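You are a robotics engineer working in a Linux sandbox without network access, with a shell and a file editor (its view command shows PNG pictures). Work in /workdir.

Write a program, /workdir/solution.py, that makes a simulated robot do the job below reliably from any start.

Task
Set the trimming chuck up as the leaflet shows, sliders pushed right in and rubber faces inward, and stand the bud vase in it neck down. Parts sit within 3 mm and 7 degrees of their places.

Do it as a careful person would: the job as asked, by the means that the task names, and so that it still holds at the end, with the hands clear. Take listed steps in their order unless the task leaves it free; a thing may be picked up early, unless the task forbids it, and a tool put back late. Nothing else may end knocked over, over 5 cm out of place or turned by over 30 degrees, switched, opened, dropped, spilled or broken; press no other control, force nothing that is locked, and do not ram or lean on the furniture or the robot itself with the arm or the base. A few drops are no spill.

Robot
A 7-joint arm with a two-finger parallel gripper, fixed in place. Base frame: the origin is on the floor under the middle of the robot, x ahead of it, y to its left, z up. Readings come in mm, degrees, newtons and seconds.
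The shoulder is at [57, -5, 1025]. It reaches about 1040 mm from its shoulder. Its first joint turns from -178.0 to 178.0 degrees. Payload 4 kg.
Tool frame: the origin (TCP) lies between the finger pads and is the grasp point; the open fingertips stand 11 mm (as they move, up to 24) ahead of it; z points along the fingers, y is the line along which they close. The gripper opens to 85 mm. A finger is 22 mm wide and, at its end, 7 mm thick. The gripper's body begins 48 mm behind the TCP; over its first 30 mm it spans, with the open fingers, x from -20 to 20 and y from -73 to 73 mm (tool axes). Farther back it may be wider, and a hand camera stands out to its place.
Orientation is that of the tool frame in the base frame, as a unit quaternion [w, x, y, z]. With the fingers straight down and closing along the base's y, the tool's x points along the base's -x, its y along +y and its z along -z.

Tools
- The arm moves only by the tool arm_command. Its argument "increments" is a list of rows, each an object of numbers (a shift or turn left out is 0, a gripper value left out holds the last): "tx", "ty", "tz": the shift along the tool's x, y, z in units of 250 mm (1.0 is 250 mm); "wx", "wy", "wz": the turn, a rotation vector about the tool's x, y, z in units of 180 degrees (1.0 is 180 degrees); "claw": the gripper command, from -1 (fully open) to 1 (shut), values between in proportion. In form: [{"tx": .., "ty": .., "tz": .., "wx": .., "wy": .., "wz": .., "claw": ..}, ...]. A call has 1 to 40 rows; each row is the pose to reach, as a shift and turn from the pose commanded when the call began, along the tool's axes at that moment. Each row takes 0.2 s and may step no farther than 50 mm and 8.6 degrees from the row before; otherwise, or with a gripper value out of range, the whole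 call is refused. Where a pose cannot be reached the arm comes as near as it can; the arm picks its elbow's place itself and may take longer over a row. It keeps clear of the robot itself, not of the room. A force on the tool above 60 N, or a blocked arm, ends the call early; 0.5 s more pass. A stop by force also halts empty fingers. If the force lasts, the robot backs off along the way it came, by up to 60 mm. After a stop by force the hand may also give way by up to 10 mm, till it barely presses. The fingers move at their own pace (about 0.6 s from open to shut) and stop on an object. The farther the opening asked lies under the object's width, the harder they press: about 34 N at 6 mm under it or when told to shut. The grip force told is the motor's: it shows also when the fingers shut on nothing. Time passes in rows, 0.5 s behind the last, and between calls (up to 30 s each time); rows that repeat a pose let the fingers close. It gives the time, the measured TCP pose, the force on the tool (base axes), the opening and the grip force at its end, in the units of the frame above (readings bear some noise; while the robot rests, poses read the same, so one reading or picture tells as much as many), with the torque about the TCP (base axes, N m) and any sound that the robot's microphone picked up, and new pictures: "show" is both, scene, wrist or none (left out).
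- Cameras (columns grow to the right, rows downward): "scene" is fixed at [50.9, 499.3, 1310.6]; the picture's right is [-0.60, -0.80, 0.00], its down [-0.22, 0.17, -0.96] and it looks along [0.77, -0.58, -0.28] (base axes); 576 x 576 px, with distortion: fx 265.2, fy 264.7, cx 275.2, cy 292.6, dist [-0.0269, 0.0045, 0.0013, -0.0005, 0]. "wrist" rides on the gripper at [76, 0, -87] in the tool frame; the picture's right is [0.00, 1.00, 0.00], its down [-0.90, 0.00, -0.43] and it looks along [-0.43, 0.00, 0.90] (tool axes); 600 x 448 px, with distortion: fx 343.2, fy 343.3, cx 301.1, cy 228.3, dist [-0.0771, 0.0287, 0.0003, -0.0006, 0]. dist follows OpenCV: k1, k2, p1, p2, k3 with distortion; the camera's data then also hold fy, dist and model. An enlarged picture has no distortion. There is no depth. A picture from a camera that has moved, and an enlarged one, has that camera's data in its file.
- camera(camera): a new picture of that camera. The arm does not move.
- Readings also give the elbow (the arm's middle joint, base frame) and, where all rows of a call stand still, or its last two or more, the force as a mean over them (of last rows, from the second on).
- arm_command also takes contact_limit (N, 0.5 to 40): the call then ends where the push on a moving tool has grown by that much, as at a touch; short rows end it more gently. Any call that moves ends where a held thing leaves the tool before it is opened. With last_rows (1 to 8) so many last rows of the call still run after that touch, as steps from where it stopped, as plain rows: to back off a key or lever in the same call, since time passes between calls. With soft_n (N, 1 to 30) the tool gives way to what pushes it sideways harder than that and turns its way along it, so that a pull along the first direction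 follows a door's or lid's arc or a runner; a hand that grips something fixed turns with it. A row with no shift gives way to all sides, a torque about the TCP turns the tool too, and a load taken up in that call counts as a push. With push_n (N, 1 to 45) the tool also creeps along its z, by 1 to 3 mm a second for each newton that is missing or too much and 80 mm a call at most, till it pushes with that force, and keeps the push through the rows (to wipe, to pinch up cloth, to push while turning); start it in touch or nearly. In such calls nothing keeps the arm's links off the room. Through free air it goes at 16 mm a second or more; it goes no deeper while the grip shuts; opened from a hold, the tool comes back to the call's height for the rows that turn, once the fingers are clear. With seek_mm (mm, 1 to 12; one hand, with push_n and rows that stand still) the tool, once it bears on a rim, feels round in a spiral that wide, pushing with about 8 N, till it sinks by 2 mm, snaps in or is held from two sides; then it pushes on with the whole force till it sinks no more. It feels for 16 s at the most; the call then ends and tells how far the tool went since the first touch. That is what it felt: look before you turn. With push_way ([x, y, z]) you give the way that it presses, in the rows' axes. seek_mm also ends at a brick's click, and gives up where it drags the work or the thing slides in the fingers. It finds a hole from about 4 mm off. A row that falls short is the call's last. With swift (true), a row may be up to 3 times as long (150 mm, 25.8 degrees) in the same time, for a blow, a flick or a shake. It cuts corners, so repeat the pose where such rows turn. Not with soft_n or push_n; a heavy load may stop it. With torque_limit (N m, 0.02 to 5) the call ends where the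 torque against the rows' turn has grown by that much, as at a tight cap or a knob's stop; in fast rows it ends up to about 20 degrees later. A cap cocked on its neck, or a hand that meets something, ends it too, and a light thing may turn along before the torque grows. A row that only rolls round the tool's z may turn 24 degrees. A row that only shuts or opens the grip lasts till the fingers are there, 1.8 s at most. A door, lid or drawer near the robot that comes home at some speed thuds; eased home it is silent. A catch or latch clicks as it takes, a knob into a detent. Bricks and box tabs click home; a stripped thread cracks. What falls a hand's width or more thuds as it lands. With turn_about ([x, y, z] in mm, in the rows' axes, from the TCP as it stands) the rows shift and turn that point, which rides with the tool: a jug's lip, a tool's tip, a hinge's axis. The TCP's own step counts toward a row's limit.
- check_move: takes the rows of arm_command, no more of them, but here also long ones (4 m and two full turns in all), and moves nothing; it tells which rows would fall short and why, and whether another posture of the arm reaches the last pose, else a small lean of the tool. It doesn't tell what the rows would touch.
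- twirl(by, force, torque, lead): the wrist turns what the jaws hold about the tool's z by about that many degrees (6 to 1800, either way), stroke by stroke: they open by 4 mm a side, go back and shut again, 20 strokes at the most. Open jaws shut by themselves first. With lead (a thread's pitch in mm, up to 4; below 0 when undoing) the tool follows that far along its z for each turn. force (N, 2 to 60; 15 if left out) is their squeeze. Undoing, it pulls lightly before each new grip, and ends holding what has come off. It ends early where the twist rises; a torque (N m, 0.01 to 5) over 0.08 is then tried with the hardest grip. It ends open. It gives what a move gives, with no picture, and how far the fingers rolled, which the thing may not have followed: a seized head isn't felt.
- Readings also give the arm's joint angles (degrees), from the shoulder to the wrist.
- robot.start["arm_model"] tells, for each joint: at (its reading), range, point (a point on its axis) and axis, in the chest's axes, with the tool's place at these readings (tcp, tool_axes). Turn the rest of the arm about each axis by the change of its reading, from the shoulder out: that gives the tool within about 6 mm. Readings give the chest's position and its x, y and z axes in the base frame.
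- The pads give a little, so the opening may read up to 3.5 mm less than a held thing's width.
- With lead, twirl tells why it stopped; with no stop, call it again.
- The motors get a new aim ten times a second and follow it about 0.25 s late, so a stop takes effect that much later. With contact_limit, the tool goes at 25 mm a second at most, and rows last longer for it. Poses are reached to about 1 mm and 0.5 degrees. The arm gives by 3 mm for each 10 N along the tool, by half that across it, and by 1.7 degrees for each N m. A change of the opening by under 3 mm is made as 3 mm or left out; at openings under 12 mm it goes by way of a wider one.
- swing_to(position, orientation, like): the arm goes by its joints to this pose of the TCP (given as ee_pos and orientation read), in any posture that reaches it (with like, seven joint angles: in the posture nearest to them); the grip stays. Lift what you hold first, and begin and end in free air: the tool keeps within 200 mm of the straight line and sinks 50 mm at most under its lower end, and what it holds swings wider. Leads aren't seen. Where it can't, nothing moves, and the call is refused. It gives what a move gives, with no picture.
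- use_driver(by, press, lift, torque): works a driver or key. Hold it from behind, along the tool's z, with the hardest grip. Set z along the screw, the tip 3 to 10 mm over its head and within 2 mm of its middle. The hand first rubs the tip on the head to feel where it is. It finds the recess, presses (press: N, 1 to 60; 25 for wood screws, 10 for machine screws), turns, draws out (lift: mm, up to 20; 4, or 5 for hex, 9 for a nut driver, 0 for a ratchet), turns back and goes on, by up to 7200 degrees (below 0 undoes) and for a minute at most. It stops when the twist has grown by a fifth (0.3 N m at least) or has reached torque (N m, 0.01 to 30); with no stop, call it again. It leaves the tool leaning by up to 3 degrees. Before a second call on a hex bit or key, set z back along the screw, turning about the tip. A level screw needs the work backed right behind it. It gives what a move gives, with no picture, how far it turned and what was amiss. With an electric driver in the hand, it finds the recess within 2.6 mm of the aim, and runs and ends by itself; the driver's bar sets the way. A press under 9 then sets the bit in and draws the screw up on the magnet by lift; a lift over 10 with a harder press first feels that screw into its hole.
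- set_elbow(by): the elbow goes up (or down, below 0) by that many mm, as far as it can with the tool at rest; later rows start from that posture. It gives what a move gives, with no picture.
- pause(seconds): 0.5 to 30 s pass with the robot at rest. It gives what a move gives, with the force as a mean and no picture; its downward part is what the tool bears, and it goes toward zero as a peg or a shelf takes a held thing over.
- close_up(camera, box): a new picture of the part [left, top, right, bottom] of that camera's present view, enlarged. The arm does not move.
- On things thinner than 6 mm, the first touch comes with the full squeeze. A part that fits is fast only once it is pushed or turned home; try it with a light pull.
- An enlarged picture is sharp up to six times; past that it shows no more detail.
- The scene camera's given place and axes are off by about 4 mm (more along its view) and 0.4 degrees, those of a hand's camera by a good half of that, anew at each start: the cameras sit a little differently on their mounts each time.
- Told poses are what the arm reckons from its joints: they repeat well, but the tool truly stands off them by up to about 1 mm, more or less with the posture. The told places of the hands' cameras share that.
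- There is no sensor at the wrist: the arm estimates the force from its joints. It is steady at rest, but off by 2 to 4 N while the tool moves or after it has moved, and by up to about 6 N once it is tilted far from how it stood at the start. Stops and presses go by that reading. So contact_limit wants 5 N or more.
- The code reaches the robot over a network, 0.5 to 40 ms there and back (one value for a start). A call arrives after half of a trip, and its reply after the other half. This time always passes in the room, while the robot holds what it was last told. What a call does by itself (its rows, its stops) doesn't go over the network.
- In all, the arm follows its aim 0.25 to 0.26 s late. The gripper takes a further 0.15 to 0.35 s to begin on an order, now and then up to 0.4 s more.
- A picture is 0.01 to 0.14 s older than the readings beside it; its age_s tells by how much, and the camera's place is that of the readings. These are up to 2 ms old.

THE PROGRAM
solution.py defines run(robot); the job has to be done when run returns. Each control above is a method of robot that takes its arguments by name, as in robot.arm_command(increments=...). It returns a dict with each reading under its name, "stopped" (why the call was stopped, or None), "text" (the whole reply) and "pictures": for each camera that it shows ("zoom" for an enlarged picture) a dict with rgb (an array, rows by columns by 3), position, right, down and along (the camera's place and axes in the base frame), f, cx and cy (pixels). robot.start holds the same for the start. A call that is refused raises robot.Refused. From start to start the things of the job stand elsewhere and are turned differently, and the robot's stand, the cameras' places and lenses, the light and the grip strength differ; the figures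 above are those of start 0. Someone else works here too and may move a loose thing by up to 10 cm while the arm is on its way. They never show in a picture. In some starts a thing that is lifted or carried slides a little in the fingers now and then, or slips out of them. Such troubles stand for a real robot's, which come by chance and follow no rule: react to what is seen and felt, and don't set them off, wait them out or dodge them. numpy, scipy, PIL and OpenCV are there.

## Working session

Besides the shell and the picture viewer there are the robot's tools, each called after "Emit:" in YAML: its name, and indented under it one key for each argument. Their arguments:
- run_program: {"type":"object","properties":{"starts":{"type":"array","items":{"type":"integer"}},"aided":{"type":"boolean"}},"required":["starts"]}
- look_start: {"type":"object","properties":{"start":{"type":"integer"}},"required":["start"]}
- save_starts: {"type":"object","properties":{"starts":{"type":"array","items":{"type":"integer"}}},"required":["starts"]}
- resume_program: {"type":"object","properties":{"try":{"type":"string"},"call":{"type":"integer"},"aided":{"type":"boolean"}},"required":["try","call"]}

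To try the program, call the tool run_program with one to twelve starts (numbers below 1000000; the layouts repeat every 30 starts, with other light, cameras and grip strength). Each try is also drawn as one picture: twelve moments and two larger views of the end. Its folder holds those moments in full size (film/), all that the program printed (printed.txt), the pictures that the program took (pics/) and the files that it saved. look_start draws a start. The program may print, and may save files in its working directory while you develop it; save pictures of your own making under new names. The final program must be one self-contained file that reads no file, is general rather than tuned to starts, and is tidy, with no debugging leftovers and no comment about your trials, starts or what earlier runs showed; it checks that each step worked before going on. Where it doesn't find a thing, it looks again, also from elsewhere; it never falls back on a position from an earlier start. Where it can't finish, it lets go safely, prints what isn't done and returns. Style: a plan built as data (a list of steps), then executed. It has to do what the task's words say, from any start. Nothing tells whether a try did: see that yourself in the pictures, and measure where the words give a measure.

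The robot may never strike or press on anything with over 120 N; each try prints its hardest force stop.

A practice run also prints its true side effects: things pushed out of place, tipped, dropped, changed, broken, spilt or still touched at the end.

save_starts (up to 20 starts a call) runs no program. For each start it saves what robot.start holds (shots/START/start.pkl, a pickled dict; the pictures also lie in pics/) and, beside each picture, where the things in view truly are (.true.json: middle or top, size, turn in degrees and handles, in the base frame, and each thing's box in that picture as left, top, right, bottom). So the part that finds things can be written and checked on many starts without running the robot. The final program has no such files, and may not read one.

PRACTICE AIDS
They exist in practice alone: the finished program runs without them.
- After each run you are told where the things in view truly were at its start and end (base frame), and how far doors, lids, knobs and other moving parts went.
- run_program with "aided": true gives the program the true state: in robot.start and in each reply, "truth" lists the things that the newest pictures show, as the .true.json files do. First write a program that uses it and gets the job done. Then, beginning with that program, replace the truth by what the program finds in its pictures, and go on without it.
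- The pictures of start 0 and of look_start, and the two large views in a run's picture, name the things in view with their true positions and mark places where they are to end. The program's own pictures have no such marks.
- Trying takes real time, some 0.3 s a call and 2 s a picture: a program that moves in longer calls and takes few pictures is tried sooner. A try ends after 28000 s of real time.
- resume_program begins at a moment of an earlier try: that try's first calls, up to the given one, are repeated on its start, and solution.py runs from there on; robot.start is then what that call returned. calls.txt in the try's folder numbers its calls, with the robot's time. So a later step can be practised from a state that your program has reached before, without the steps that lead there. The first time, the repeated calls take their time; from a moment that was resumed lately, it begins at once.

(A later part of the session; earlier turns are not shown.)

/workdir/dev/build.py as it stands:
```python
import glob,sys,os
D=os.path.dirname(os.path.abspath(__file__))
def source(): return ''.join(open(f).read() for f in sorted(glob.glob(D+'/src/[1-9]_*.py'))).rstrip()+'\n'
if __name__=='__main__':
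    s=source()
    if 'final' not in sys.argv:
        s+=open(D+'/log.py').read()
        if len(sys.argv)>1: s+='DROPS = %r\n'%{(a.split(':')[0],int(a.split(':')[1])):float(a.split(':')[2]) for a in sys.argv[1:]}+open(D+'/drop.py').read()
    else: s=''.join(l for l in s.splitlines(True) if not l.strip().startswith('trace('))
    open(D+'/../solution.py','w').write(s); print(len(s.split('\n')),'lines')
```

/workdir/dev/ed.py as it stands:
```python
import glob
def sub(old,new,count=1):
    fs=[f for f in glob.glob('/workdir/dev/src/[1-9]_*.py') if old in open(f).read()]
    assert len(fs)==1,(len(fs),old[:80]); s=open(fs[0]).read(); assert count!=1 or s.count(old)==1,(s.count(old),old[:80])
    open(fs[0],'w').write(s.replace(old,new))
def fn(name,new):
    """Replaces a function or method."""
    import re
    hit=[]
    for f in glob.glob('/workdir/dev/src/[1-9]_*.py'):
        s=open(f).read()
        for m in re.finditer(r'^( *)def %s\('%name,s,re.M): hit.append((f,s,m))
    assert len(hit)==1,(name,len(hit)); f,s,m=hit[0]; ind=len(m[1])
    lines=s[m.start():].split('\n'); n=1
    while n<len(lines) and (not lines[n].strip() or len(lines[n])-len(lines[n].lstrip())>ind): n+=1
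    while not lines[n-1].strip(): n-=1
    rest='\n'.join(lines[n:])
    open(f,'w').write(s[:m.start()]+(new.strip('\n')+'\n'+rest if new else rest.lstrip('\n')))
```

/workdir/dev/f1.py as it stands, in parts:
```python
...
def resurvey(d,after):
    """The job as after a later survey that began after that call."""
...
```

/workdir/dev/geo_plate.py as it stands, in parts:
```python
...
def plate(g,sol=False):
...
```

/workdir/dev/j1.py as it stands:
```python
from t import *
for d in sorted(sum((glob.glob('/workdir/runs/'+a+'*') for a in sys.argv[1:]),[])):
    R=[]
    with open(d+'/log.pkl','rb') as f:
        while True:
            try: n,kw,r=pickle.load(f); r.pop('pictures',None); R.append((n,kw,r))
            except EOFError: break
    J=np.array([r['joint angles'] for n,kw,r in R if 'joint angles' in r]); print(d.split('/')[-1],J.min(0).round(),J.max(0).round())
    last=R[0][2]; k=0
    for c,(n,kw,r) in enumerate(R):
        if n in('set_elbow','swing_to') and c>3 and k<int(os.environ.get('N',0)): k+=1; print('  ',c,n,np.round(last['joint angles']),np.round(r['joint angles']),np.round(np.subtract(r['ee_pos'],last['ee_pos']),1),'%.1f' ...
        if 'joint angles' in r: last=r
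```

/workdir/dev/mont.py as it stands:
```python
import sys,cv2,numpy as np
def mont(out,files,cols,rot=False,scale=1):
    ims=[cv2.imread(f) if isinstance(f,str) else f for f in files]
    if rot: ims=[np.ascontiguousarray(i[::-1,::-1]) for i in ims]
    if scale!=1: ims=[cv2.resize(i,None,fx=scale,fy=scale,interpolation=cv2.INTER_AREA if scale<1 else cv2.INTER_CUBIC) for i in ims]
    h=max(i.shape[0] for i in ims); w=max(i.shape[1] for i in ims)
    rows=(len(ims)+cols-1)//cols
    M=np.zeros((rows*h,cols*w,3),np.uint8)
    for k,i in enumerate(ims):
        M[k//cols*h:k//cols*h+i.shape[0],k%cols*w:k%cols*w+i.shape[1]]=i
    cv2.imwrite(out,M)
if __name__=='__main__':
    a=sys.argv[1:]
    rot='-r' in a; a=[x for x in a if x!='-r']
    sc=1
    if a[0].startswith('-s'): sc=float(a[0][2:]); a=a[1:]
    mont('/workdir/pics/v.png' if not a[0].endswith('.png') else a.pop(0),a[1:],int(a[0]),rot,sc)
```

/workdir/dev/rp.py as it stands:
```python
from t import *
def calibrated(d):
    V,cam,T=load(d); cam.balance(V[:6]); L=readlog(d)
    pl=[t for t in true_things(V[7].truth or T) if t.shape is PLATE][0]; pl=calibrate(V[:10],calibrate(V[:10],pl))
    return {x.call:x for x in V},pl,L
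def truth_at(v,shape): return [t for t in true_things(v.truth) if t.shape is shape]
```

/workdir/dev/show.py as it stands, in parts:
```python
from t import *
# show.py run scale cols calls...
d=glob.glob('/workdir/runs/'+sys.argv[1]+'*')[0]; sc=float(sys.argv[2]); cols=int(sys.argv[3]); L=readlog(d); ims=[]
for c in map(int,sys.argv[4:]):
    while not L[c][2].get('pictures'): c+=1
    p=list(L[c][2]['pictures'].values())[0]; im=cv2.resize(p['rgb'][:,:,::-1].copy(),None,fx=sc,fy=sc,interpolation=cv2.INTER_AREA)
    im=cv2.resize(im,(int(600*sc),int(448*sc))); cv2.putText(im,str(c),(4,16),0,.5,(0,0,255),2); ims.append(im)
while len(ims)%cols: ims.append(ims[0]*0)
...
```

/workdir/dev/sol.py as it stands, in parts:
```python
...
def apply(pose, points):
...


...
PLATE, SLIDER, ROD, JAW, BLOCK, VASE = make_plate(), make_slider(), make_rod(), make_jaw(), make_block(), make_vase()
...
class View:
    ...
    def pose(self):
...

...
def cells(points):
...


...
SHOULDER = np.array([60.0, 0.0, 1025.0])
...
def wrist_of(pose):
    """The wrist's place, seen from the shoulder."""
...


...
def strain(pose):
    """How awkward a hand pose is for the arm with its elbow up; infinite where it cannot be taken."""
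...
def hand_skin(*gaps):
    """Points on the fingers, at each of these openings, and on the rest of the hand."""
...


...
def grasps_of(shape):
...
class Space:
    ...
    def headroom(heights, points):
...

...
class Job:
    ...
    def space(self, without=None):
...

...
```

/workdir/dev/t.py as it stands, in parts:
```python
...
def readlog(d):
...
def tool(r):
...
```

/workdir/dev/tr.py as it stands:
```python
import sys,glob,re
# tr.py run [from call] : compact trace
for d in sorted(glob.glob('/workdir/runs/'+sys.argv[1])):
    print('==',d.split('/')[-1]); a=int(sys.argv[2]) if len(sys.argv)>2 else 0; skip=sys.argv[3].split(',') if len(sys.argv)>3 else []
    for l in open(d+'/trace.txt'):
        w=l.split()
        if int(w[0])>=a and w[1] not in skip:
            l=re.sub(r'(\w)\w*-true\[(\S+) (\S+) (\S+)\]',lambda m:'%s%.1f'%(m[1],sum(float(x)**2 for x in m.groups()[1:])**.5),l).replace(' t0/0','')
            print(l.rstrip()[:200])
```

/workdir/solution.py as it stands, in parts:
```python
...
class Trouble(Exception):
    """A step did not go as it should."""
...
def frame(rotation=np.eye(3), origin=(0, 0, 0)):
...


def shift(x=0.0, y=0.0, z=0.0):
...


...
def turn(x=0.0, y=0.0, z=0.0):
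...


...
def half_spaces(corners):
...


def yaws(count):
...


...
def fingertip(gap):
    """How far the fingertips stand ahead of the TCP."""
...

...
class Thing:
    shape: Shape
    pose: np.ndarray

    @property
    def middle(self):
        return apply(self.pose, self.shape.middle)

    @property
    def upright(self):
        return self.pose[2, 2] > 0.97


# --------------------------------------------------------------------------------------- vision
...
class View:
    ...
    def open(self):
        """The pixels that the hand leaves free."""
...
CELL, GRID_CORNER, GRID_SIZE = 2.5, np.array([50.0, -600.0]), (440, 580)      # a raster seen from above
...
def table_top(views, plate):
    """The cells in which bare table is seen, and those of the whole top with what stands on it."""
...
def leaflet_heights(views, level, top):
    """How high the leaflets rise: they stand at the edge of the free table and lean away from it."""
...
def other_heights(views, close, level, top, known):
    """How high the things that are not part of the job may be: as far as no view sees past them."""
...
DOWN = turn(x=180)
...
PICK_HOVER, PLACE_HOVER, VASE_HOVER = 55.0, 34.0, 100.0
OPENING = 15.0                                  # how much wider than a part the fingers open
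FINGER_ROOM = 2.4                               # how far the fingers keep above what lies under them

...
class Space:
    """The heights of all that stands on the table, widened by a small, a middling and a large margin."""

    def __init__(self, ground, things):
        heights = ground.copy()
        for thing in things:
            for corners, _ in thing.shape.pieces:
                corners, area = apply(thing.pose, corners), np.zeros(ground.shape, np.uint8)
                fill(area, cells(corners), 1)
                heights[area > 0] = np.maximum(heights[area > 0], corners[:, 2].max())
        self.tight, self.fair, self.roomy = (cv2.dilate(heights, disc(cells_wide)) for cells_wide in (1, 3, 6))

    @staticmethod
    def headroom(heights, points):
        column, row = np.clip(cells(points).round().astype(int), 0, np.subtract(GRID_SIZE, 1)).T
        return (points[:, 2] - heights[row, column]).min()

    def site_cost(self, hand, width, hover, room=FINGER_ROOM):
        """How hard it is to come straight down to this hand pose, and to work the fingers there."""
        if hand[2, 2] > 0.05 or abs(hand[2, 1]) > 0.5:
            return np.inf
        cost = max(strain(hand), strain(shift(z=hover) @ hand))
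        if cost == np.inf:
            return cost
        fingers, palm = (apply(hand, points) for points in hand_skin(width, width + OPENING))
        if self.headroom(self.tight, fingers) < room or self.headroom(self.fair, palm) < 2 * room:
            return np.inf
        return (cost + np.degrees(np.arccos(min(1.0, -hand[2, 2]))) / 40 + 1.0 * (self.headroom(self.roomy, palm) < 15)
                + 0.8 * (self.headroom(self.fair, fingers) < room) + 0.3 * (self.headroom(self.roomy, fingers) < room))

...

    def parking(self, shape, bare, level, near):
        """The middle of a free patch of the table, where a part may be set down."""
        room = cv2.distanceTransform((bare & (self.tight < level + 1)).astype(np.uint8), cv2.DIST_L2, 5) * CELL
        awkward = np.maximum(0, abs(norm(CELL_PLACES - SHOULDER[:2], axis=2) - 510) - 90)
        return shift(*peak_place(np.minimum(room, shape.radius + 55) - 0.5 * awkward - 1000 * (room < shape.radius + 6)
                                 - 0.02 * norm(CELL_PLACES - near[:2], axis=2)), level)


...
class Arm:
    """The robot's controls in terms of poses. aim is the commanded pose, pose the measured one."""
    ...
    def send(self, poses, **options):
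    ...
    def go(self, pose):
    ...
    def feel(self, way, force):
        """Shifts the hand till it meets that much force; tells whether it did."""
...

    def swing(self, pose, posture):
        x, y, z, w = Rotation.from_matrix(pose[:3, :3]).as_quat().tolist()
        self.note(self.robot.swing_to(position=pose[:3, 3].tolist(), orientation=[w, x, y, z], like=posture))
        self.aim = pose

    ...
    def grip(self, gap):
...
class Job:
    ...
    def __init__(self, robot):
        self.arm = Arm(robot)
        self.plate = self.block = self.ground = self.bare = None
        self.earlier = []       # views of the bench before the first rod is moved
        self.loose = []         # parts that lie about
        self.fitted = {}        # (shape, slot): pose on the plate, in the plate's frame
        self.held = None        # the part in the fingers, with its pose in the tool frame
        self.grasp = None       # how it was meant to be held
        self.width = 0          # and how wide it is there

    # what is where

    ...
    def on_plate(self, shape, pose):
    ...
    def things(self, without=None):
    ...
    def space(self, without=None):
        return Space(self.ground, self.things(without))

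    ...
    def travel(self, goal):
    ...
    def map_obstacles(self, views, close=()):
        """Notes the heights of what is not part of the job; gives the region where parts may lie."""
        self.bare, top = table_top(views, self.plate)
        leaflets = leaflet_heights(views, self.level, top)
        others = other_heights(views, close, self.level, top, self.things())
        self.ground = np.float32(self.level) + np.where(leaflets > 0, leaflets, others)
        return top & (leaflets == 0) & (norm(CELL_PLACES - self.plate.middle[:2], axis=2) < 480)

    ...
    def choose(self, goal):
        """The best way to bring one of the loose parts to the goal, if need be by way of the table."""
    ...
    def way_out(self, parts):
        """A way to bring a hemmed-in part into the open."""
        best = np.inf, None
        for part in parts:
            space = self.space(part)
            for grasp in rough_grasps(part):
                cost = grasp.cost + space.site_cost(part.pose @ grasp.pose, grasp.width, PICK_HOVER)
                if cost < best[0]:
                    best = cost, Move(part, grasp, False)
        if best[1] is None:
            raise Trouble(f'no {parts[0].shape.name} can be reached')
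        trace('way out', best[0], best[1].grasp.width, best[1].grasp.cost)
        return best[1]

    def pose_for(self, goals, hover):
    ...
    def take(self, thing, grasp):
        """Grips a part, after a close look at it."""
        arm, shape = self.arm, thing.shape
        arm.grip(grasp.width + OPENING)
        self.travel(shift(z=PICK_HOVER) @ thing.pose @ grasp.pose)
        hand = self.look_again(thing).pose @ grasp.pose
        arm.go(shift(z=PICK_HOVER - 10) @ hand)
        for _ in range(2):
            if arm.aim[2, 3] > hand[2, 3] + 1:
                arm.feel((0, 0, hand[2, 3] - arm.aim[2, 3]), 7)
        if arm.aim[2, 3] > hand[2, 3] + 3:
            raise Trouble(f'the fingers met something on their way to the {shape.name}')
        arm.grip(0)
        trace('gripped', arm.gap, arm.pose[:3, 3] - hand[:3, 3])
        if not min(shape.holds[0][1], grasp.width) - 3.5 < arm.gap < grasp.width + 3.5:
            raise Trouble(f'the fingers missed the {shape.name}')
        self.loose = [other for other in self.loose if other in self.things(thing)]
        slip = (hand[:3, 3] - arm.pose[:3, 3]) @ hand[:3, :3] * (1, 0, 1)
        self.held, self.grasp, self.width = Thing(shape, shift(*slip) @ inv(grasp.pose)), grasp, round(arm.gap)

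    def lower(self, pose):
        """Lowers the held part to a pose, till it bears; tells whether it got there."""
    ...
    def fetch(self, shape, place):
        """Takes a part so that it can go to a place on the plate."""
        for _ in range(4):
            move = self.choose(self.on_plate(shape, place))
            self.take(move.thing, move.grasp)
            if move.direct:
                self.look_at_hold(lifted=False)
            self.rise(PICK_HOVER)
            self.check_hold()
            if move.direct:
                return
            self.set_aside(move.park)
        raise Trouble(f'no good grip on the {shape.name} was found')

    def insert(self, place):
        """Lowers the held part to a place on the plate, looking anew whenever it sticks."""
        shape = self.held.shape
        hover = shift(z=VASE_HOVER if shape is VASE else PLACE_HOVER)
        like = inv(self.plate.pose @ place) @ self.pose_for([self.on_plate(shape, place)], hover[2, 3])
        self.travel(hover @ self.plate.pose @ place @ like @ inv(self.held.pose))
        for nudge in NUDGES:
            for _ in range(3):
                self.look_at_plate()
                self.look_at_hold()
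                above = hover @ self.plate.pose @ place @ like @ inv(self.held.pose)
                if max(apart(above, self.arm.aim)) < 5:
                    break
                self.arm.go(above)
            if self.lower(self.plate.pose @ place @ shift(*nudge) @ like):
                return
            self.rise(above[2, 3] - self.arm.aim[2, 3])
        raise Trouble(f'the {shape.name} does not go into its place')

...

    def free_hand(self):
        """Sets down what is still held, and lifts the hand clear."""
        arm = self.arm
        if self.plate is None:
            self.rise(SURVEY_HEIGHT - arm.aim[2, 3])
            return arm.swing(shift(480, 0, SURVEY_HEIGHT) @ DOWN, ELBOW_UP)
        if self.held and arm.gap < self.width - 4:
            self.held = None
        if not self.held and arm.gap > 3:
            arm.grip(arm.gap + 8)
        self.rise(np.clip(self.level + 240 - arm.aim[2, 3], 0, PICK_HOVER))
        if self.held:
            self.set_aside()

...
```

View /workdir/pics/a.png

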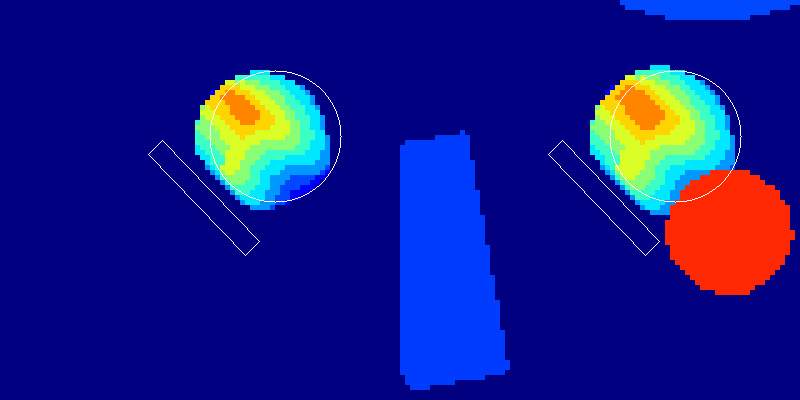

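Emit:
run_program:
  starts: [19,22,25,3]
  aided: true

```text
start 19: the program ran to its end; ended at 1152 s after 645 calls; force stops 0; side effects: none; picture: runs/023_start19/film.png
truly, at the start (base frame, mm): chuck plate middle [558.0, 3.0, 753.0], turned -88.0 degrees; chuck slider middle [394.0, 55.0, 758.0], turned -162.0 degrees; square rod middle [440.0, -172.0, 781.0], turned -112.0 degrees; chuck jaw middle [386.0, 233.0, 754.0], turned 150.0 degrees; chuck slider middle [634.0, 185.0, 758.0], turned -90.0 degrees; square rod middle [426.0, -206.0, 781.0], turned -112.0 degrees; chuck jaw middle [460.0, 237.0, 754.0], turned 99.0 degrees; chuck slider middle [535.0, 177.0, 758.0], turned 16.0 degrees; square rod middle [412.0, -239.0, 781.0], turned -112.0 degrees; chuck jaw middle [629.0, 251.0, 754.0], turned -112.0 degrees; upturned bud vase middle [565.0, -212.0, 793.0], turned -118.0 degrees
truly, at the end (base frame, mm): chuck plate middle [558.0, 3.0, 753.0], turned -88.0 degrees; chuck slider middle [502.0, 1.0, 770.0], turned -178.0 degrees; square rod middle [584.0, 53.0, 803.0], turned -28.0 degrees; chuck jaw middle [386.0, 233.0, 754.0], turned 150.0 degrees; chuck slider middle [588.0, -44.0, 770.0], turned 122.0 degrees; square rod middle [588.0, -44.0, 803.0], turned -58.0 degrees; chuck jaw middle [460.0, 237.0, 754.0], turned 99.0 degrees; chuck slider middle [584.0, 53.0, 770.0], turned 62.0 degrees; square rod middle [475.0, -222.0, 745.0], turned -162.0 degrees; chuck jaw middle [629.0, 251.0, 754.0], turned -112.0 degrees; upturned bud vase middle [565.0, -212.0, 793.0], turned -118.0 degrees; rod block middle [425.0, -205.0, 752.0], turned -112.0 degrees; bisque collar middle [528.0, -171.0, 755.0], turned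 -90.0 degrees; red thumb nut middle [510.0, -465.0, 876.0], turned -90.0 degrees; torn screen middle [600.0, -370.0, 760.0], turned -90.0 degrees; brush bridge middle [510.0, -550.0, 853.0], turned -90.0 degrees
Trouble: practice drop of a rod.
Trouble: practice drop of a rod.
Trouble: no rod can be reached.
Trouble: no rod can be reached.
Trouble: no rod can be reached.
Trouble: no rod can be reached.
Trouble: no rod can be reached.
Trouble: no rod can be reached.
Trouble: no rod can be reached.
Trouble: no rod can be reached.
Trouble: no rod can be reached.
Trouble: no rod can be reached.
Trouble: no rod can be reached.
Trouble: no rod can be reached.
Not done: stand a rod in slider 3; put a jaw on rod 1, rubber face inward; put a jaw on rod 2, rubber face inward; put a jaw on rod 3, rubber face inward; stand the vase neck down between the jaws

start 22: the program ran to its end; ended at 457 s after 318 calls; force stops 0; side effects: none; picture: runs/023_start22/film.png
truly, at the start (base frame, mm): chuck plate middle [596.0, 154.0, 753.0], turned -87.0 degrees; chuck slider middle [444.0, 337.0, 758.0], turned -19.0 degrees; square rod middle [452.0, -24.0, 781.0], turned -79.0 degrees; chuck jaw middle [674.0, 401.0, 754.0], turned 11.0 degrees; chuck slider middle [538.0, 322.0, 758.0], turned -17.0 degrees; square rod middle [459.0, -59.0, 781.0], turned -79.0 degrees; chuck jaw middle [550.0, 415.0, 754.0], turned -72.0 degrees; chuck slider middle [685.0, 310.0, 758.0], turned -21.0 degrees; square rod middle [466.0, -94.0, 781.0], turned -79.0 degrees; chuck jaw middle [729.0, 375.0, 754.0], turned -67.0 degrees; upturned bud vase middle [559.0, -96.0, 793.0], turned 115.0 degrees
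truly, at the end (base frame, mm): chuck plate middle [596.0, 154.0, 753.0], turned -87.0 degrees; chuck slider middle [623.0, 204.0, 770.0], turned 63.0 degrees; chuck jaw middle [549.0, 153.0, 836.0], turned -178.0 degrees; chuck slider middle [540.0, 152.0, 770.0], turned 2.0 degrees; square rod middle [540.0, 152.0, 803.0], turned 2.0 degrees; chuck jaw middle [619.0, 195.0, 836.0], turned 63.0 degrees; chuck slider middle [627.0, 106.0, 770.0], turned -58.0 degrees; square rod middle [626.0, 107.0, 803.0], turned -58.0 degrees; chuck jaw middle [622.0, 114.0, 836.0], turned -58.0 degrees; upturned bud vase middle [596.0, 154.0, 820.0], turned 60.0 degrees; bisque collar middle [645.0, -40.0, 755.0], turned -90.0 degrees; leaflet middle [880.0, 139.0, 873.0], turned -90.0 degrees; rod block middle [459.0, -59.0, 752.0], turned -79.0 degrees
Trouble: practice drop of a rod.
Trouble: practice drop of a rod.
Done: the chuck is set up and the vase stands in it.

start 25: the program ran to its end; ended at 444 s after 317 calls; force stops 0; side effects: none; picture: runs/023_start25/film.png
truly, at the start (base frame, mm): chuck plate middle [547.0, 106.0, 753.0], turned -91.0 degrees; chuck slider middle [429.0, 275.0, 758.0], turned 165.0 degrees; square rod middle [460.0, -57.0, 781.0], turned -59.0 degrees; chuck jaw middle [377.0, 345.0, 754.0], turned -36.0 degrees; chuck slider middle [536.0, 260.0, 758.0], turned 12.0 degrees; square rod middle [479.0, -87.0, 781.0], turned -59.0 degrees; chuck jaw middle [603.0, 263.0, 754.0], turned 145.0 degrees; chuck slider middle [559.0, 337.0, 758.0], turned -95.0 degrees; square rod middle [498.0, -118.0, 781.0], turned -59.0 degrees; chuck jaw middle [675.0, 312.0, 754.0], turned 79.0 degrees; upturned bud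 vase middle [633.0, -166.0, 793.0], turned -95.0 degrees; rod block middle [479.0, -87.0, 752.0], turned -59.0 degrees; bisque collar middle [595.0, -90.0, 755.0], turned -90.0 degrees
truly, at the end (base frame, mm): chuck plate middle [547.0, 106.0, 753.0], turned -91.0 degrees; chuck slider middle [491.0, 107.0, 770.0], turned 179.0 degrees; chuck jaw middle [572.0, 146.0, 836.0], turned 59.0 degrees; chuck slider middle [575.0, 56.0, 770.0], turned -61.0 degrees; square rod middle [491.0, 108.0, 803.0], turned -1.0 degrees; chuck jaw middle [499.0, 107.0, 836.0], turned 179.0 degrees; chuck slider middle [576.0, 154.0, 770.0], turned -121.0 degrees; square rod middle [576.0, 154.0, 803.0], turned -31.0 degrees; chuck jaw middle [570.0, 64.0, 836.0], turned -61.0 degrees; upturned bud vase middle [547.0, 106.0, 820.0], turned -89.0 degrees; bisque collar middle [595.0, -90.0, 755.0], turned -90.0 degrees; leaflet middle [825.0, 105.0, 873.0], turned -92.0 degrees; rod block middle [479.0, -87.0, 752.0], turned -59.0 degrees
Trouble: practice drop of a rod.
Trouble: practice drop of a rod.
Done: the chuck is set up and the vase stands in it.

start 3: the program ran to its end; ended at 513 s after 359 calls; force stops 0; side effects: none; picture: runs/023_start3/film.png
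truly, at the start (base frame, mm): chuck plate middle [620.0, 155.0, 753.0], turned -90.0 degrees; chuck slider middle [572.0, 392.0, 758.0], turned -143.0 degrees; square rod middle [487.0, -37.0, 781.0], turned -103.0 degrees; chuck jaw middle [429.0, 232.0, 754.0], turned 18.0 degrees; chuck slider middle [548.0, 319.0, 758.0], turned 55.0 degrees; square rod middle [479.0, -72.0, 781.0], turned -103.0 degrees; chuck jaw middle [479.0, 360.0, 754.0], turned -127.0 degrees; chuck slider middle [638.0, 326.0, 758.0], turned 32.0 degrees; square rod middle [471.0, -107.0, 781.0], turned -103.0 degrees; chuck jaw middle [719.0, 350.0, 754.0], turned 35.0 degrees; upturned bud vase middle [769.0, -79.0, 793.0], turned -8.0 degrees; rod block middle [479.0, -72.0, 752.0], turned -103.0 degrees
truly, at the end (base frame, mm): chuck plate middle [620.0, 155.0, 753.0], turned -90.0 degrees; chuck slider middle [564.0, 155.0, 770.0], turned -180.0 degrees; square rod middle [564.0, 155.0, 803.0], turned -90.0 degrees; chuck jaw middle [643.0, 195.0, 836.0], turned 60.0 degrees; chuck slider middle [648.0, 204.0, 770.0], turned 60.0 degrees; chuck jaw middle [572.0, 156.0, 836.0], turned -180.0 degrees; chuck slider middle [648.0, 107.0, 770.0], turned -60.0 degrees; chuck jaw middle [644.0, 114.0, 836.0], turned -60.0 degrees; upturned bud vase middle [619.0, 155.0, 820.0], turned 2.0 degrees; leaflet middle [860.0, 216.0, 873.0], turned -91.0 degrees; bisque collar middle [645.0, -40.0, 755.0], turned -90.0 degrees; rod block middle [478.0, -72.0, 752.0], turned -103.0 degrees
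Trouble: practice drop of a rod.
Trouble: practice drop of a rod.
Done: the chuck is set up and the vase stands in it.
```

```bash
cd /workdir/dev; python3 ev.py 023; python3 j1.py 023; grep -h 'closer\|choose.*width 10\|way out' ../runs/023_start{22,25,3}/trace.txt | cut -c1-130; python3 tr.py 023_start19 150 inspect,plate,ref,hold,lowered,confirm,rods,survey,fallen,STEP | head -24; c=$(grep closer ../runs/023_start19/trace.txt | tail -1 | cut -c1-3); python3 show.py 023_start19 0.62 3 $((c-5)) $((c-3)) $((c-1))
```

```text
023_start3 360 s0.5/0 s0.5/0 s0.2/0 r1.1/179 r1.1/1 r0.2/0 j0.6/4 j1.9/4 j1.0/3 v1.0/0 | troubles 2
023_start19 646 s0.6/0 s0.7/0 s0.2/0 r0.6/0 r0.7/0 r97.0/0y-30 j303.6/0y-54 j226.7/0y-174 j254.6/0y-83 v216.8/0 | troubles 14
023_start22 319 s1.2/0 s1.6/0 s1.0/0 r0.5/0 r1.8/1 r1.0/1 j0.4/4 j2.2/4 j1.8/5 v0.0/0 | troubles 2
023_start25 318 s1.3/0 s0.3/0 s0.2/0 r1.3/1 r0.3/0 r1.0/1 j0.3/4 j1.2/4 j0.3/4 v0.0/0 | troubles 2
023_start19 [-36.  -8. -34.  50. -27.  22. -88.] [ 40.  57.  53. 131.  23. 101. 143.]
023_start22 [ -14.   -5.  -30.   31.  -27.   15. -101.] [ 64.  69.  62. 129.  40.  97. 139.]
023_start25 [-27.  -6. -62.  35. -22.  26. -85.] [ 53.  70.  44. 128.  24. 100. 146.]
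023_start3 [-116.   -5.  -71.   32.  -60.   15. -153.] [ 48. 109.  48. 131.  17. 103. 167.]
104 choose [465.6 -94.0 780.6] cost 0.00 0.00 width 10 lean 0.00 None
146 closer 3 0.94 rod-true[-0.3 0.5 -0.5] t0/0
146 choose [451.7 -23.6 780.5] cost 0.00 0.00 width 10 lean 0.00 None
163 choose [458.7 -58.9 780.5] cost 0.00 0.00 width 10 lean 0.00 None
204 closer 3 0.87 rod-true[-0.5 0.3 -1.4] t0/0
212 closer 3 0.92 rod-true[-0.1 0.4 -0.6] t0/0
212 choose [519.5 95.3 799.6] cost 0.00 0.00 width 10 lean 0.00 None
229 choose [513.9 -4.6 774.4] cost 0.00 0.00 width 10 lean 0.00 None
106 choose [498.1 -117.5 780.6] cost 0.00 0.00 width 10 lean 0.00 None
150 closer 3 0.89 rod-true[0.5 0.5 -0.7] t0/0
150 choose [517.5 -49.5 774.3] cost 0.00 0.00 width 10 lean 0.00 None
167 choose [478.9 -86.5 780.3] cost 0.00 0.00 width 10 lean 0.00 None
210 closer 3 0.87 rod-true[1.1 -0.2 -1.5] t0/0
210 choose [490.1 58.8 799.5] cost 0.00 0.00 width 10 lean 0.00 None
227 choose [460.1 -55.8 780.3] cost 0.00 0.00 width 10 lean 0.00 None
104 choose [471.1 -106.1 779.8] cost 0.00 0.00 width 10 lean 0.00 None
145 closer 3 0.82 rod-true[0.9 0.7 -1.0] t90/90
145 choose [479.2 -71.3 780.0] cost 0.00 0.00 width 10 lean 0.00 None
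162 choose [487.5 -36.3 780.0] cost 0.00 0.00 width 10 lean 0.00 None
204 closer 3 0.87 rod-true[0.4 0.6 -2.4] t0/0
211 closer 3 0.84 rod-true[0.4 0.6 -2.4] t0/0
218 closer 3 0.85 rod-true[1.1 0.8 -1.7] t90/90
218 choose [538.4 91.6 798.6] cost 0.00 0.00 width 10 lean 0.00 None
255 choose [530.1 -44.2 743.3] cost 4.40 4.43 width 10 lean 90.00 [467.5 -217.5 773.7]
266 choose [467.5 -217.5 773.7] cost 0.00 0.00 width 10 lean 0.00 None
== 023_start19
155 closer 3 0.94 r1.2 t90/90
155 choose [425.5 -205.0 780.5] cost 0.00 0.00 width 10 lean 0.00 None
159 look 0.94 r0.7
162 gripped 9.90 [-0.2 -0.2 -0.1]
172 choose [439.2 -171.7 780.5] cost 0.00 0.00 width 10 lean 0.00 None
175 look 0.97 r0.9
178 gripped 9.90 [0.1 -0.2 -0.1]
183 TROUBLE practice drop of a rod
216 closer 3 0.94 r1.0 t90/90
223 closer 3 0.90 r1.0 t90/90
230 closer 3 0.50 r72.0 t0/90
237 closer 3 0.94 r1.2
237 choose [536.3 -21.0 801.5] cost 0.00 0.00 width 10 lean 0.00 None
241 look 0.99 r1.3
244 gripped 9.90 [0.1 0.5 -0.1]
254 TROUBLE no rod can be reached
287 closer 3 0.87 r1.4 t90/90
287 TROUBLE no rod can be reached
320 closer 3 0.86 r1.4 t90/90
320 TROUBLE no rod can be reached
354 closer 3 0.89 r1.4 t90/90
354 TROUBLE no rod can be reached
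389 closer 3 0.54 r2.0 t89/90
```

View /workdir/pics/a.png

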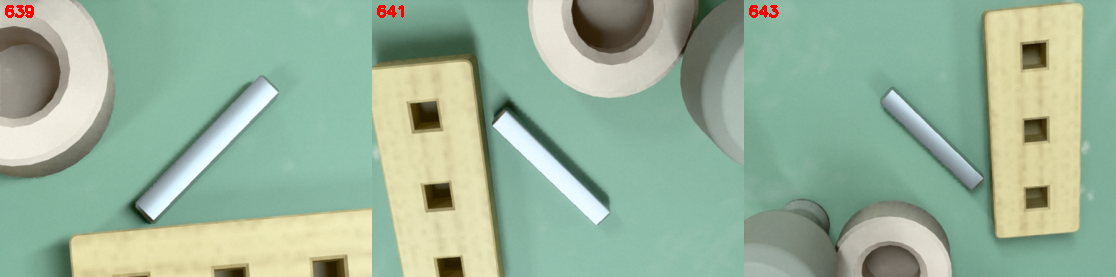

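```bash
cd /workdir/dev; cat > f6.py <<'E'
from f1 import *
d='/workdir/runs/'+sys.argv[1]; sol.trace0=lambda *a:None
job,W=resurvey(d,[int(sys.argv[2])])
rod=[t for t in job.loose if t.shape is ROD and abs(t.pose[2,2])<.9][0]; sp=job.space(rod)
c=cells(rod.middle).round().astype(int); w=np.s_[c[1]-50:c[1]+50,c[0]-50:c[0]+50]
R=[]
for g in grasps_of(ROD):
    for like in ROD.likes[:8]:
        h=rod.pose@like@g.pose
        if h[2,2]>-.3 or abs(h[2,1])>.5 or strain(h)==np.inf: continue
        f,p=(apply(h,x) for x in hand_skin(10,25)); R.append((round(sp.headroom(sp.tight,f),1),round(sp.headroom(sp.fair,p),1),round(strain(h),1),round(g.cost,1),*h[:3,2].round(2),*h[:3,3].round()))
for r in sorted(set(R),key=lambda r:-min(r[0],r[1]))[:8]: print(r)
ims=[]
for h in (job.ground,sp.tight):
    im=cv2.applyColorMap(np.clip((h[w]-job.level)*2,0,255).astype(np.uint8),cv2.COLORMAP_JET); im=cv2.resize(im,None,fx=4,fy=4,interpolation=0)
    P=(cells(apply(rod.pose,ROD.corners))-c+50.5)*4; cv2.polylines(im,[cv2.convexHull(P.astype(np.int32))],True,(255,255,255))
    for o in [o for v in W[:12] for o in v.truth or [] if 'collar' in o['name']][:1]:
        u=((cells(np.array(o['centre']))-c+50.5)*4).astype(int); cv2.circle(im,tuple(u.tolist()),int(33/2.5*4),(255,255,255))
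    ims.append(im[::-1])
cv2.imwrite('/workdir/pics/a.png',np.hstack(ims))
E
python3 f6.py 023_start19 254;  python3 - <<'E'
from t import *
L=readlog('/workdir/runs/023_start3')
for c in range(255,272):
    n,kw,r=L[c]
    if 'joint angles' in r: 
        P=tool(r); print(c,n,len(kw.get('increments',[])),np.round(r['ee_pos']),np.round(P[:3,2],2),'wrist',np.round(wrist_of(P)+SHOULDER),'elbow',np.round(r['elbow']),np.round(r['joint angles']))
E
```

```text
   time 13 [('rod', 0), ('rod', 1), ('slider', 0), ('slider', 1), ('slider', 2)]
(-21.0, -10.0, 0.0, 3.1, 0.0, -0.0, -1.0, 464.0, -186.0, 767.0)
(-21.0, -10.0, 0.6, 3.1, 0.0, -0.0, -1.0, 464.0, -186.0, 767.0)
(-21.5, -15.1, 0.6, 1.0, 0.08, -0.25, -0.97, 467.0, -195.0, 768.0)
(-21.5, -15.1, 0.6, 2.2, 0.08, -0.25, -0.97, 472.0, -210.0, 768.0)
(-21.5, -15.1, 1.1, 1.0, 0.08, -0.25, -0.97, 467.0, -195.0, 768.0)
(-21.5, -15.1, 1.1, 2.2, 0.08, -0.25, -0.97, 472.0, -210.0, 768.0)
(-23.9, -17.6, 1.2, 0.7, 0.08, -0.25, -0.97, 467.0, -196.0, 766.0)
(-23.9, -17.6, 0.7, 0.7, 0.08, -0.25, -0.97, 467.0, -196.0, 766.0)
256 arm_command 1 [564. 156. 889.] [ 0.    0.01 -1.  ] wrist [ 563.  153. 1199.] elbow [ 300.   87. 1359.] [ 21.  37.   7.  84.  -6.  59. -12.]
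257 arm_command 13 [544. -10. 820.] [ 0.  0. -1.] wrist [ 544.  -10. 1130.] elbow [ 323.  -43. 1351.] [ -8.  39. -10.  96.   9.  45.  61.]
259 arm_command 2 [543. -10. 810.] [ 0.  0. -1.] wrist [ 543.  -10. 1119.] elbow [ 328.  -43. 1346.] [ -8.  40. -10.  97.  10.  44.  61.]
260 arm_command 2 [544. -11. 764.] [ 0.  0. -1.] wrist [ 544.  -11. 1074.] elbow [ 354.  -43. 1323.] [-7. 45. -9. 98. 11. 38. 60.]
261 arm_command 1 [544. -11. 766.] [ 0.  0. -1.] wrist [ 544.  -11. 1075.] elbow [ 353.  -43. 1323.] [-7. 45. -9. 98. 11. 38. 60.]
262 arm_command 2 [543. -11. 820.] [ 0.  0. -1.] wrist [ 543.  -11. 1130.] elbow [ 322.  -44. 1351.] [ -8.  39. -11.  96.  10.  45.  61.]
263 arm_command 21 [ 448. -229.  845.] [0.87 0.5  0.  ] wrist [ 180. -383.  845.] elbow [-125. -362.  917.] [-116.  106.  -69.  107.    1.   36.  115.]
264 arm_command 2 [ 448. -228.  812.] [ 0.87  0.5  -0.  ] wrist [ 180. -382.  812.] elbow [-123. -356.  894.] [-116.  109.  -67.  104.    3.   38.  117.]
265 arm_command 1 [ 449. -228.  812.] [ 0.87  0.5  -0.  ] wrist [ 181. -383.  812.] elbow [-122. -356.  893.] [-116.  109.  -67.  104.    3.   38.  117.]
266 arm_command 2 [ 449. -228.  867.] [ 0.87  0.5  -0.  ] wrist [ 181. -383.  867.] elbow [-127. -366.  933.] [-116.  104.  -71.  108.    0.   35.  113.]
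267 arm_command 1 [ 449. -229.  866.] [0.87 0.5  0.  ] wrist [ 181. -383.  866.] elbow [-127. -365.  931.] [-116.  104.  -71.  108.    0.   35.  113.]
268 set_elbow 0 [ 449. -228.  866.] [ 0.87  0.5  -0.  ] wrist [ 180. -383.  866.] elbow [  13. -404. 1131.] [-96.  76. -32. 109. -60.  61. 167.]
269 arm_command 13 [ 468. -218.  864.] [ 0.  0. -1.] wrist [ 467. -219. 1174.] elbow [ 286.  -58. 1375.] [-13.  33.  23.  99. -17.  51.  73.]
271 arm_command 2 [ 466. -219.  853.] [ 0.  0. -1.] wrist [ 465. -219. 1163.] elbow [ 291.  -62. 1371.] [-14.  34.  23. 100. -17.  49.  74.]
```

View /workdir/pics/a.png

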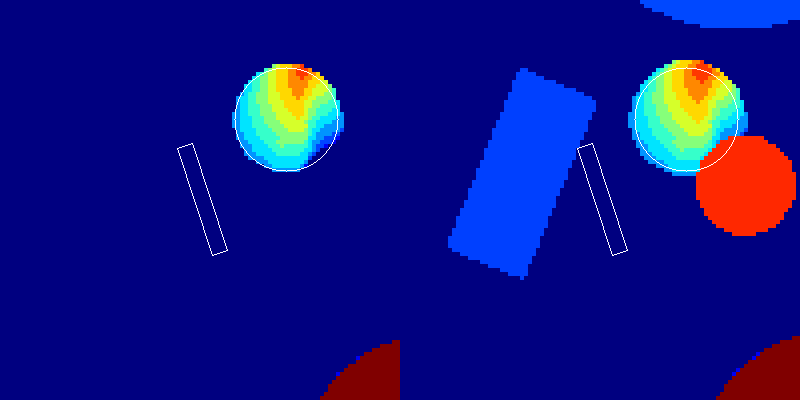

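```bash
cd /workdir/dev; python3 - <<'E'
import build
s=build.source()+'''
def trace(*a): pass
def run(robot):
    arm=Arm(robot) if 'pictures' in robot.start and 'wrist' in robot.start['pictures'] else None
    if arm is None:
        robot.start['pictures']=robot.camera(camera='wrist')['pictures']; arm=Arm(robot)
    def rod():
        return [(o['centre'],o['yaw'],o['tilt']) for o in robot.camera(camera='wrist')['truth'] if o['name']=='square rod' and o['centre'][2]<750]
    arm.grip(0)
    hand=shift(475,-222,750+24)@turn(z=18)@DOWN@turn(y=0)
    hand=shift(475,-222,750+24)@turn(z=198-40)@DOWN
    arm.go(shift(z=200)@hand); arm.go(shift(z=25)@hand); print(rod())
    print(arm.feel((0,0,-35),5),arm.pose[:3,3])
    start=arm.aim; way=np.array([-5,-45,0.])
    reply=robot.pause(seconds=0.5); print(reply['ft_force'])
    print(arm.send([shift(*way*k/10)@start for k in range(1,11)],push_n=5),arm.pose[:3,3]); print(robot.pause(seconds=0.5)['ft_force'])
    arm.aim=arm.pose; arm.go(shift(z=40)@arm.aim); print(rod())
'''
open('/workdir/solution.py','w').write(s)
E
sed -n 252,256p ../runs/023_start19/calls.txt
```

```text
252 381.3 s arm_command
253 382.2 s arm_command
254 382.2 s close_up
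255 391.5 s arm_command
256 392.4 s arm_command
```

Emit:
resume_program:
  try: "023_start19"
  call: 255
  aided: true

```text
start 19: the program ran to its end; ended at 407 s after 11 calls; force stops 0; side effects: none; picture: runs/024_start19/film.png
truly, at the start (base frame, mm): chuck plate middle [558.0, 3.0, 753.0], turned -88.0 degrees; chuck slider middle [394.0, 55.0, 758.0], turned -162.0 degrees; square rod middle [440.0, -172.0, 781.0], turned -112.0 degrees; chuck jaw middle [386.0, 233.0, 754.0], turned 150.0 degrees; chuck slider middle [634.0, 185.0, 758.0], turned -90.0 degrees; square rod middle [426.0, -206.0, 781.0], turned -112.0 degrees; chuck jaw middle [460.0, 237.0, 754.0], turned 99.0 degrees; chuck slider middle [535.0, 177.0, 758.0], turned 16.0 degrees; square rod middle [412.0, -239.0, 781.0], turned -112.0 degrees; chuck jaw middle [629.0, 251.0, 754.0], turned -112.0 degrees; upturned bud vase middle [565.0, -212.0, 793.0], turned -118.0 degrees
truly, at the end (base frame, mm): chuck plate middle [558.0, 3.0, 753.0], turned -88.0 degrees; chuck slider middle [502.0, 1.0, 770.0], turned -178.0 degrees; square rod middle [584.0, 53.0, 803.0], turned -28.0 degrees; chuck jaw middle [386.0, 233.0, 754.0], turned 150.0 degrees; chuck slider middle [588.0, -44.0, 770.0], turned 122.0 degrees; square rod middle [588.0, -44.0, 803.0], turned -58.0 degrees; chuck jaw middle [460.0, 237.0, 754.0], turned 99.0 degrees; chuck slider middle [584.0, 53.0, 770.0], turned 62.0 degrees; square rod middle [472.0, -250.0, 745.0], turned -162.0 degrees; chuck jaw middle [629.0, 251.0, 754.0], turned -112.0 degrees; upturned bud vase middle [680.0, -233.0, 768.0], turned -100.0 degrees; rod block middle [425.0, -205.0, 752.0], turned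 -112.0 degrees; bisque collar middle [528.0, -171.0, 755.0], turned -90.0 degrees; torn screen middle [600.0, -370.0, 760.0], turned -90.0 degrees; new screen middle [510.0, -550.0, 827.0], turned -90.0 degrees; brush bridge middle [510.0, -550.0, 853.0], turned -90.0 degrees
[([475.0, -222.0, 745.0], -162.0, 90)]
True [ 475.2 -221.9  774. ]
[-0.4, 0.6, 0.9]
None [ 470.5 -266.9  773.8]
[-1.0, 2.6, 3.0]
[([472.0, -250.0, 745.0], -162.0, 90)]
```

```bash
cd /workdir; python3 - <<'E'
s=open('solution.py').read()
s=s.replace("if o['name']=='square rod' and o['centre'][2]<750]","if o['name']=='square rod' and o['centre'][2]<750 or 'vase' in o['name']]")
s=s.replace("arm.go(shift(z=200)@hand); arm.go(shift(z=25)@hand); print(rod())","for z in (200,150,120,90,60,25): arm.go(shift(z=z)@hand); print(z,rod())")
s=s.replace("push_n=5","push_n=10").replace("-35),5)","-35),7)")
open('solution.py','w').write(s)
E
```

```text
(no output)
```

Emit:
resume_program:
  try: "023_start19"
  call: 255
  aided: true

```text
start 19: the program ran to its end; ended at 410 s after 20 calls; force stops 0; side effects: none; picture: runs/025_start19/film.png
truly, at the start (base frame, mm): chuck plate middle [558.0, 3.0, 753.0], turned -88.0 degrees; chuck slider middle [394.0, 55.0, 758.0], turned -162.0 degrees; square rod middle [440.0, -172.0, 781.0], turned -112.0 degrees; chuck jaw middle [386.0, 233.0, 754.0], turned 150.0 degrees; chuck slider middle [634.0, 185.0, 758.0], turned -90.0 degrees; square rod middle [426.0, -206.0, 781.0], turned -112.0 degrees; chuck jaw middle [460.0, 237.0, 754.0], turned 99.0 degrees; chuck slider middle [535.0, 177.0, 758.0], turned 16.0 degrees; square rod middle [412.0, -239.0, 781.0], turned -112.0 degrees; chuck jaw middle [629.0, 251.0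, 754.0], turned -112.0 degrees; upturned bud vase middle [565.0, -212.0, 793.0], turned -118.0 degrees
truly, at the end (base frame, mm): chuck plate middle [558.0, 3.0, 753.0], turned -88.0 degrees; chuck slider middle [502.0, 1.0, 770.0], turned -178.0 degrees; square rod middle [584.0, 53.0, 803.0], turned -28.0 degrees; chuck jaw middle [386.0, 233.0, 754.0], turned 150.0 degrees; chuck slider middle [588.0, -44.0, 770.0], turned 122.0 degrees; square rod middle [588.0, -44.0, 803.0], turned -58.0 degrees; chuck jaw middle [460.0, 237.0, 754.0], turned 99.0 degrees; chuck slider middle [584.0, 53.0, 770.0], turned 62.0 degrees; square rod middle [474.0, -252.0, 745.0], turned -162.0 degrees; chuck jaw middle [629.0, 251.0, 754.0], turned -112.0 degrees; upturned bud vase middle [565.0, -212.0, 793.0], turned -118.0 degrees; rod block middle [425.0, -205.0, 752.0], turned -112.0 degrees; bisque collar middle [528.0, -171.0, 755.0], turned -90.0 degrees; torn screen middle [600.0, -370.0, 760.0], turned -90.0 degrees; new screen middle [510.0, -550.0, 827.0], turned -90.0 degrees; brush bridge middle [510.0, -550.0, 853.0], turned -90.0 degrees
200 [([475.0, -222.0, 745.0], -162.0, 90), ([565.0, -212.0, 793.0], -118.0, 0)]
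150 [([475.0, -222.0, 745.0], -162.0, 90), ([565.0, -212.0, 793.0], -118.0, 0)]
120 [([475.0, -222.0, 745.0], -162.0, 90), ([565.0, -212.0, 793.0], -118.0, 0)]
90 [([475.0, -222.0, 745.0], -162.0, 90), ([565.0, -212.0, 793.0], -118.0, 0)]
60 [([475.0, -222.0, 745.0], -162.0, 90), ([565.0, -212.0, 793.0], -118.0, 0)]
25 [([475.0, -222.0, 745.0], -162.0, 90), ([565.0, -212.0, 793.0], -118.0, 0)]
True [ 475.3 -222.3  773.8]
[0.1, 1.1, 0.5]
None [ 471.7 -265.5  773.8]
[-0.7, 3.9, 9.9]
[([474.0, -252.0, 745.0], -162.0, 90), ([565.0, -212.0, 793.0], -118.0, 0)]
```

```bash
cd /workdir/dev; python3 - <<'E'
from ed import *
sub('''    """The heights of all that stands on the table, widened by a small, a middling and a large margin."""

    def __init__(self, ground, things):
        heights = ground.copy()
''','''    """The heights of all that stands on the table, widened by a small, a middling and a large margin.

    failed holds hand poses that led to trouble; like ones cost more, so that a new try differs.
    """

    def __init__(self, ground, things, failed):
        heights, self.failed = ground.copy(), failed
''')
sub('''        return (cost + np.degrees(np.arccos(min(1.0, -hand[2, 2]))) / 40 + 1.0 * (self.headroom(self.roomy, palm) < 15)
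''','''        lean = np.degrees(np.arccos(min(1.0, -hand[2, 2])))
        cost += sum(norm(hand[:3, 3] - pose[:3, 3]) < 20 and norm(hand[:3, :3] - pose[:3, :3]) < 0.25 for pose in self.failed)
        return (cost + lean / 40 + max(0.0, lean - 50) / 8 + 1.0 * (self.headroom(self.roomy, palm) < 15)
''')
sub("return Space(self.ground, self.things(without))","return Space(self.ground, self.things(without), self.failed)")
sub("        self.width = 0          # and how wide it is there\n","        self.width = 0          # and how wide it is there\n        self.failed = []        # hand poses at which a grip or a fitting was begun and not finished\n")
sub("self.plate = self.block = self.ground = self.bare = None","self.plate = self.block = self.ground = self.bare = self.top = None")
sub('''        self.bare, top = table_top(views, self.plate)
        leaflets = leaflet_heights(views, self.level, top)
        others = other_heights(views, close, self.level, top, self.things())
''','''        self.bare, self.top = table_top(views, self.plate)
        leaflets = leaflet_heights(views, self.level, self.top)
        others = other_heights(views, close, self.level, self.top, self.things())
''')
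sub("return top & (leaflets == 0)","return self.top & (leaflets == 0)")
sub('''        arm, shape = self.arm, thing.shape
        arm.grip(grasp.width + OPENING)
''','''        arm, shape = self.arm, thing.shape
        self.failed.append(thing.pose @ grasp.pose)
        arm.grip(grasp.width + OPENING)
''')
sub('''        self.loose = [other for other in self.loose if other in self.things(thing)]
''','''        self.failed.pop()
        self.loose = [other for other in self.loose if other in self.things(thing)]
''')
sub('''        self.travel(hover @ self.plate.pose @ place @ like @ inv(self.held.pose))
        for nudge''','''        self.failed.append(self.plate.pose @ place @ like @ inv(self.held.pose))
        self.travel(hover @ self.failed[-1])
        for nudge''')
sub('''            if self.lower(self.plate.pose @ place @ shift(*nudge) @ like):
                return
''','''            if self.lower(self.plate.pose @ place @ shift(*nudge) @ like):
                self.failed.pop()
                return
''')
# shut fingertips
fn('shoves','''
def fingertips_at(point):
    """Poses of the shut fingers, turned and leaning in many ways, with their lowest edge at a point."""
    poses = []
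    for yaw, pitch in product(yaws(12), range(-45, 46, 15)):
        poses.append(shift(*point) @ yaw @ DOWN @ turn(y=pitch) @ shift(-11 * np.sign(pitch) * TIP_SIDE, 0, -fingertip(0)))
    return poses


def shoves():
    """Poses of the shut fingers a little behind a slider, in the slider's frame."""
    poses = []
    for yaw, pitch in product(yaws(4), range(-60, 61, 15)):
        pose = yaw @ DOWN @ turn(y=pitch) @ shift(z=-fingertip(0))
        poses.append(shift(36 + 8 * abs(pose[0, 1]), 0, 19 - apply(pose, hand_skin(0)[0])[:, 2].min()) @ pose)
    return poses
''')
sub("shift(-11 * np.sign(pitch) * TIP_SIDE, 0, -fingertip(0))","shift(11 * np.sign(pitch), 0, -fingertip(0))")
sub('''    def parking(self, shape, bare, level, near):''','''    def drag(self, part, top):
        """The best way to draw a part into the open by its top: its cost, the hand's pose and the shift."""
        points = apply(part.pose, np.vstack([part.shape.corners, part.shape.points]))
        crowding = cv2.GaussianBlur(np.clip(self.tight - points[:, 2].min(), 0, 100) + 100 * ~top, (0, 0), 30 / CELL)
        hands = [(self.site_cost(hand, 0, PICK_HOVER), hand) for hand in fingertips_at(part.summit)]
        hands = sorted((pair for pair in hands if pair[0] < np.inf), key=lambda pair: pair[0])
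        options = [(np.inf, None, None)]
        for yaw in yaws(18):
            way, stages = DRAG * yaw[:3, 0], (0.3, 0.55, 0.8, 1)
            end = tuple(cells(part.middle + way).round().astype(int)[::-1])
            if top[end] and all(self.headroom(self.tight, points + u * way) > -3 for u in stages):
                free = (pair for pair in hands if all(self.site_cost(shift(*u * way) @ pair[1], 0, 0) < np.inf for u in stages))
                cost, hand = next(free, (np.inf, None))
                options.append((cost + crowding[end] / 2, hand, way))
        return min(options, key=lambda option: option[0])

    def parking(self, shape, bare, level, near):''')
sub("FINGER_ROOM = 2.4 ","DRAG = 65.0                                     # how far a hemmed-in part is drawn\nFINGER_ROOM = 2.4 ")
sub('''    @property
    def upright(self):''','''    @property
    def summit(self):
        """The point of its surface over its middle."""
        planes = half_spaces(apply(self.pose, self.shape.corners))
        planes = planes[planes[:, 2] > 0.01]
        return self.middle + (0, 0, (-(planes[:, :3] @ self.middle + planes[:, 3]) / planes[:, 2]).min())

    @property
    def upright(self):''')
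sub('''        if best[1] is None:
            raise Trouble(f'no {parts[0].shape.name} can be reached')
        trace('way out', best[0], best[1].grasp.width, best[1].grasp.cost)
        return best[1]
''','''        trace('way out', best[0], best[1] and best[1].grasp.width, best[1] and best[1].grasp.cost)
        return best[1] if best[0] < 6 else None
''')
sub('"""A way to bring a hemmed-in part into the open."""','"""A rough grip by which a hemmed-in part can be brought into the open; None if there is none."""')
sub('''            move = self.choose(self.on_plate(shape, place))
''','''            move = self.choose(self.on_plate(shape, place))
            if move is None:
                self.drag_out(shape)
                raise Trouble(f'a {shape.name} was hemmed in and had to be drawn out')
''')
sub('''    def free_hand(self):''','''    def drag_out(self, shape):
        """Draws a hemmed-in part into the open, with the shut fingertips pressed lightly on its top."""
        drags = [self.space(part).drag(part, self.top) for part in self.loose if part.shape is shape]
        cost, hand, way = min(drags, key=lambda drag: drag[0])
        if hand is None:
            raise Trouble(f'no {shape.name} can be reached')
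        trace('drag', cost, way, hand[:3, 2])
        self.arm.grip(0)
        self.travel(shift(z=PLACE_HOVER) @ hand)
        if self.arm.feel((0, 0, -PLACE_HOVER - 4), 5):
            self.arm.wipe(way, 6)

    def free_hand(self):''')
sub('''    def swing(self, pose, posture):''','''    def wipe(self, way, force):
        """Shifts the hand slowly while it presses down with that force."""
        count = int(norm(way) / 4) + 1
        self.send([shift(*way * (k + 1) / count) @ self.aim for k in range(count)],
                  push_n=force, push_way=(-self.aim[2, :3]).tolist())
        self.aim = self.pose

    def swing(self, pose, posture):''')
E
python3 - <<'E'
from t import *
for h in fingertips_at((0,0,0))[:7]:
    P=apply(h,hand_skin(0)[0]); print(P[P[:,2]<P[:,2].min()+.1].mean(0))
E
python3 build.py; cat >> ../solution.py <<'E'
_init = Arm.__init__
def _resumed(self, robot):
    if 'wrist' not in (robot.start.get('pictures') or {}): robot.start['pictures'] = robot.camera(camera='wrist')['pictures']
    _init(self, robot)
E
python3 build.py rod:1:0.3
```

```text
[0. 0. 0.]
[0. 0. 0.]
[ 0.  0. -0.]
[-0.  0.  0.]
[ 0.  0. -0.]
[0. 0. 0.]
[0. 0. 0.]
1720 lines
1746 lines
```

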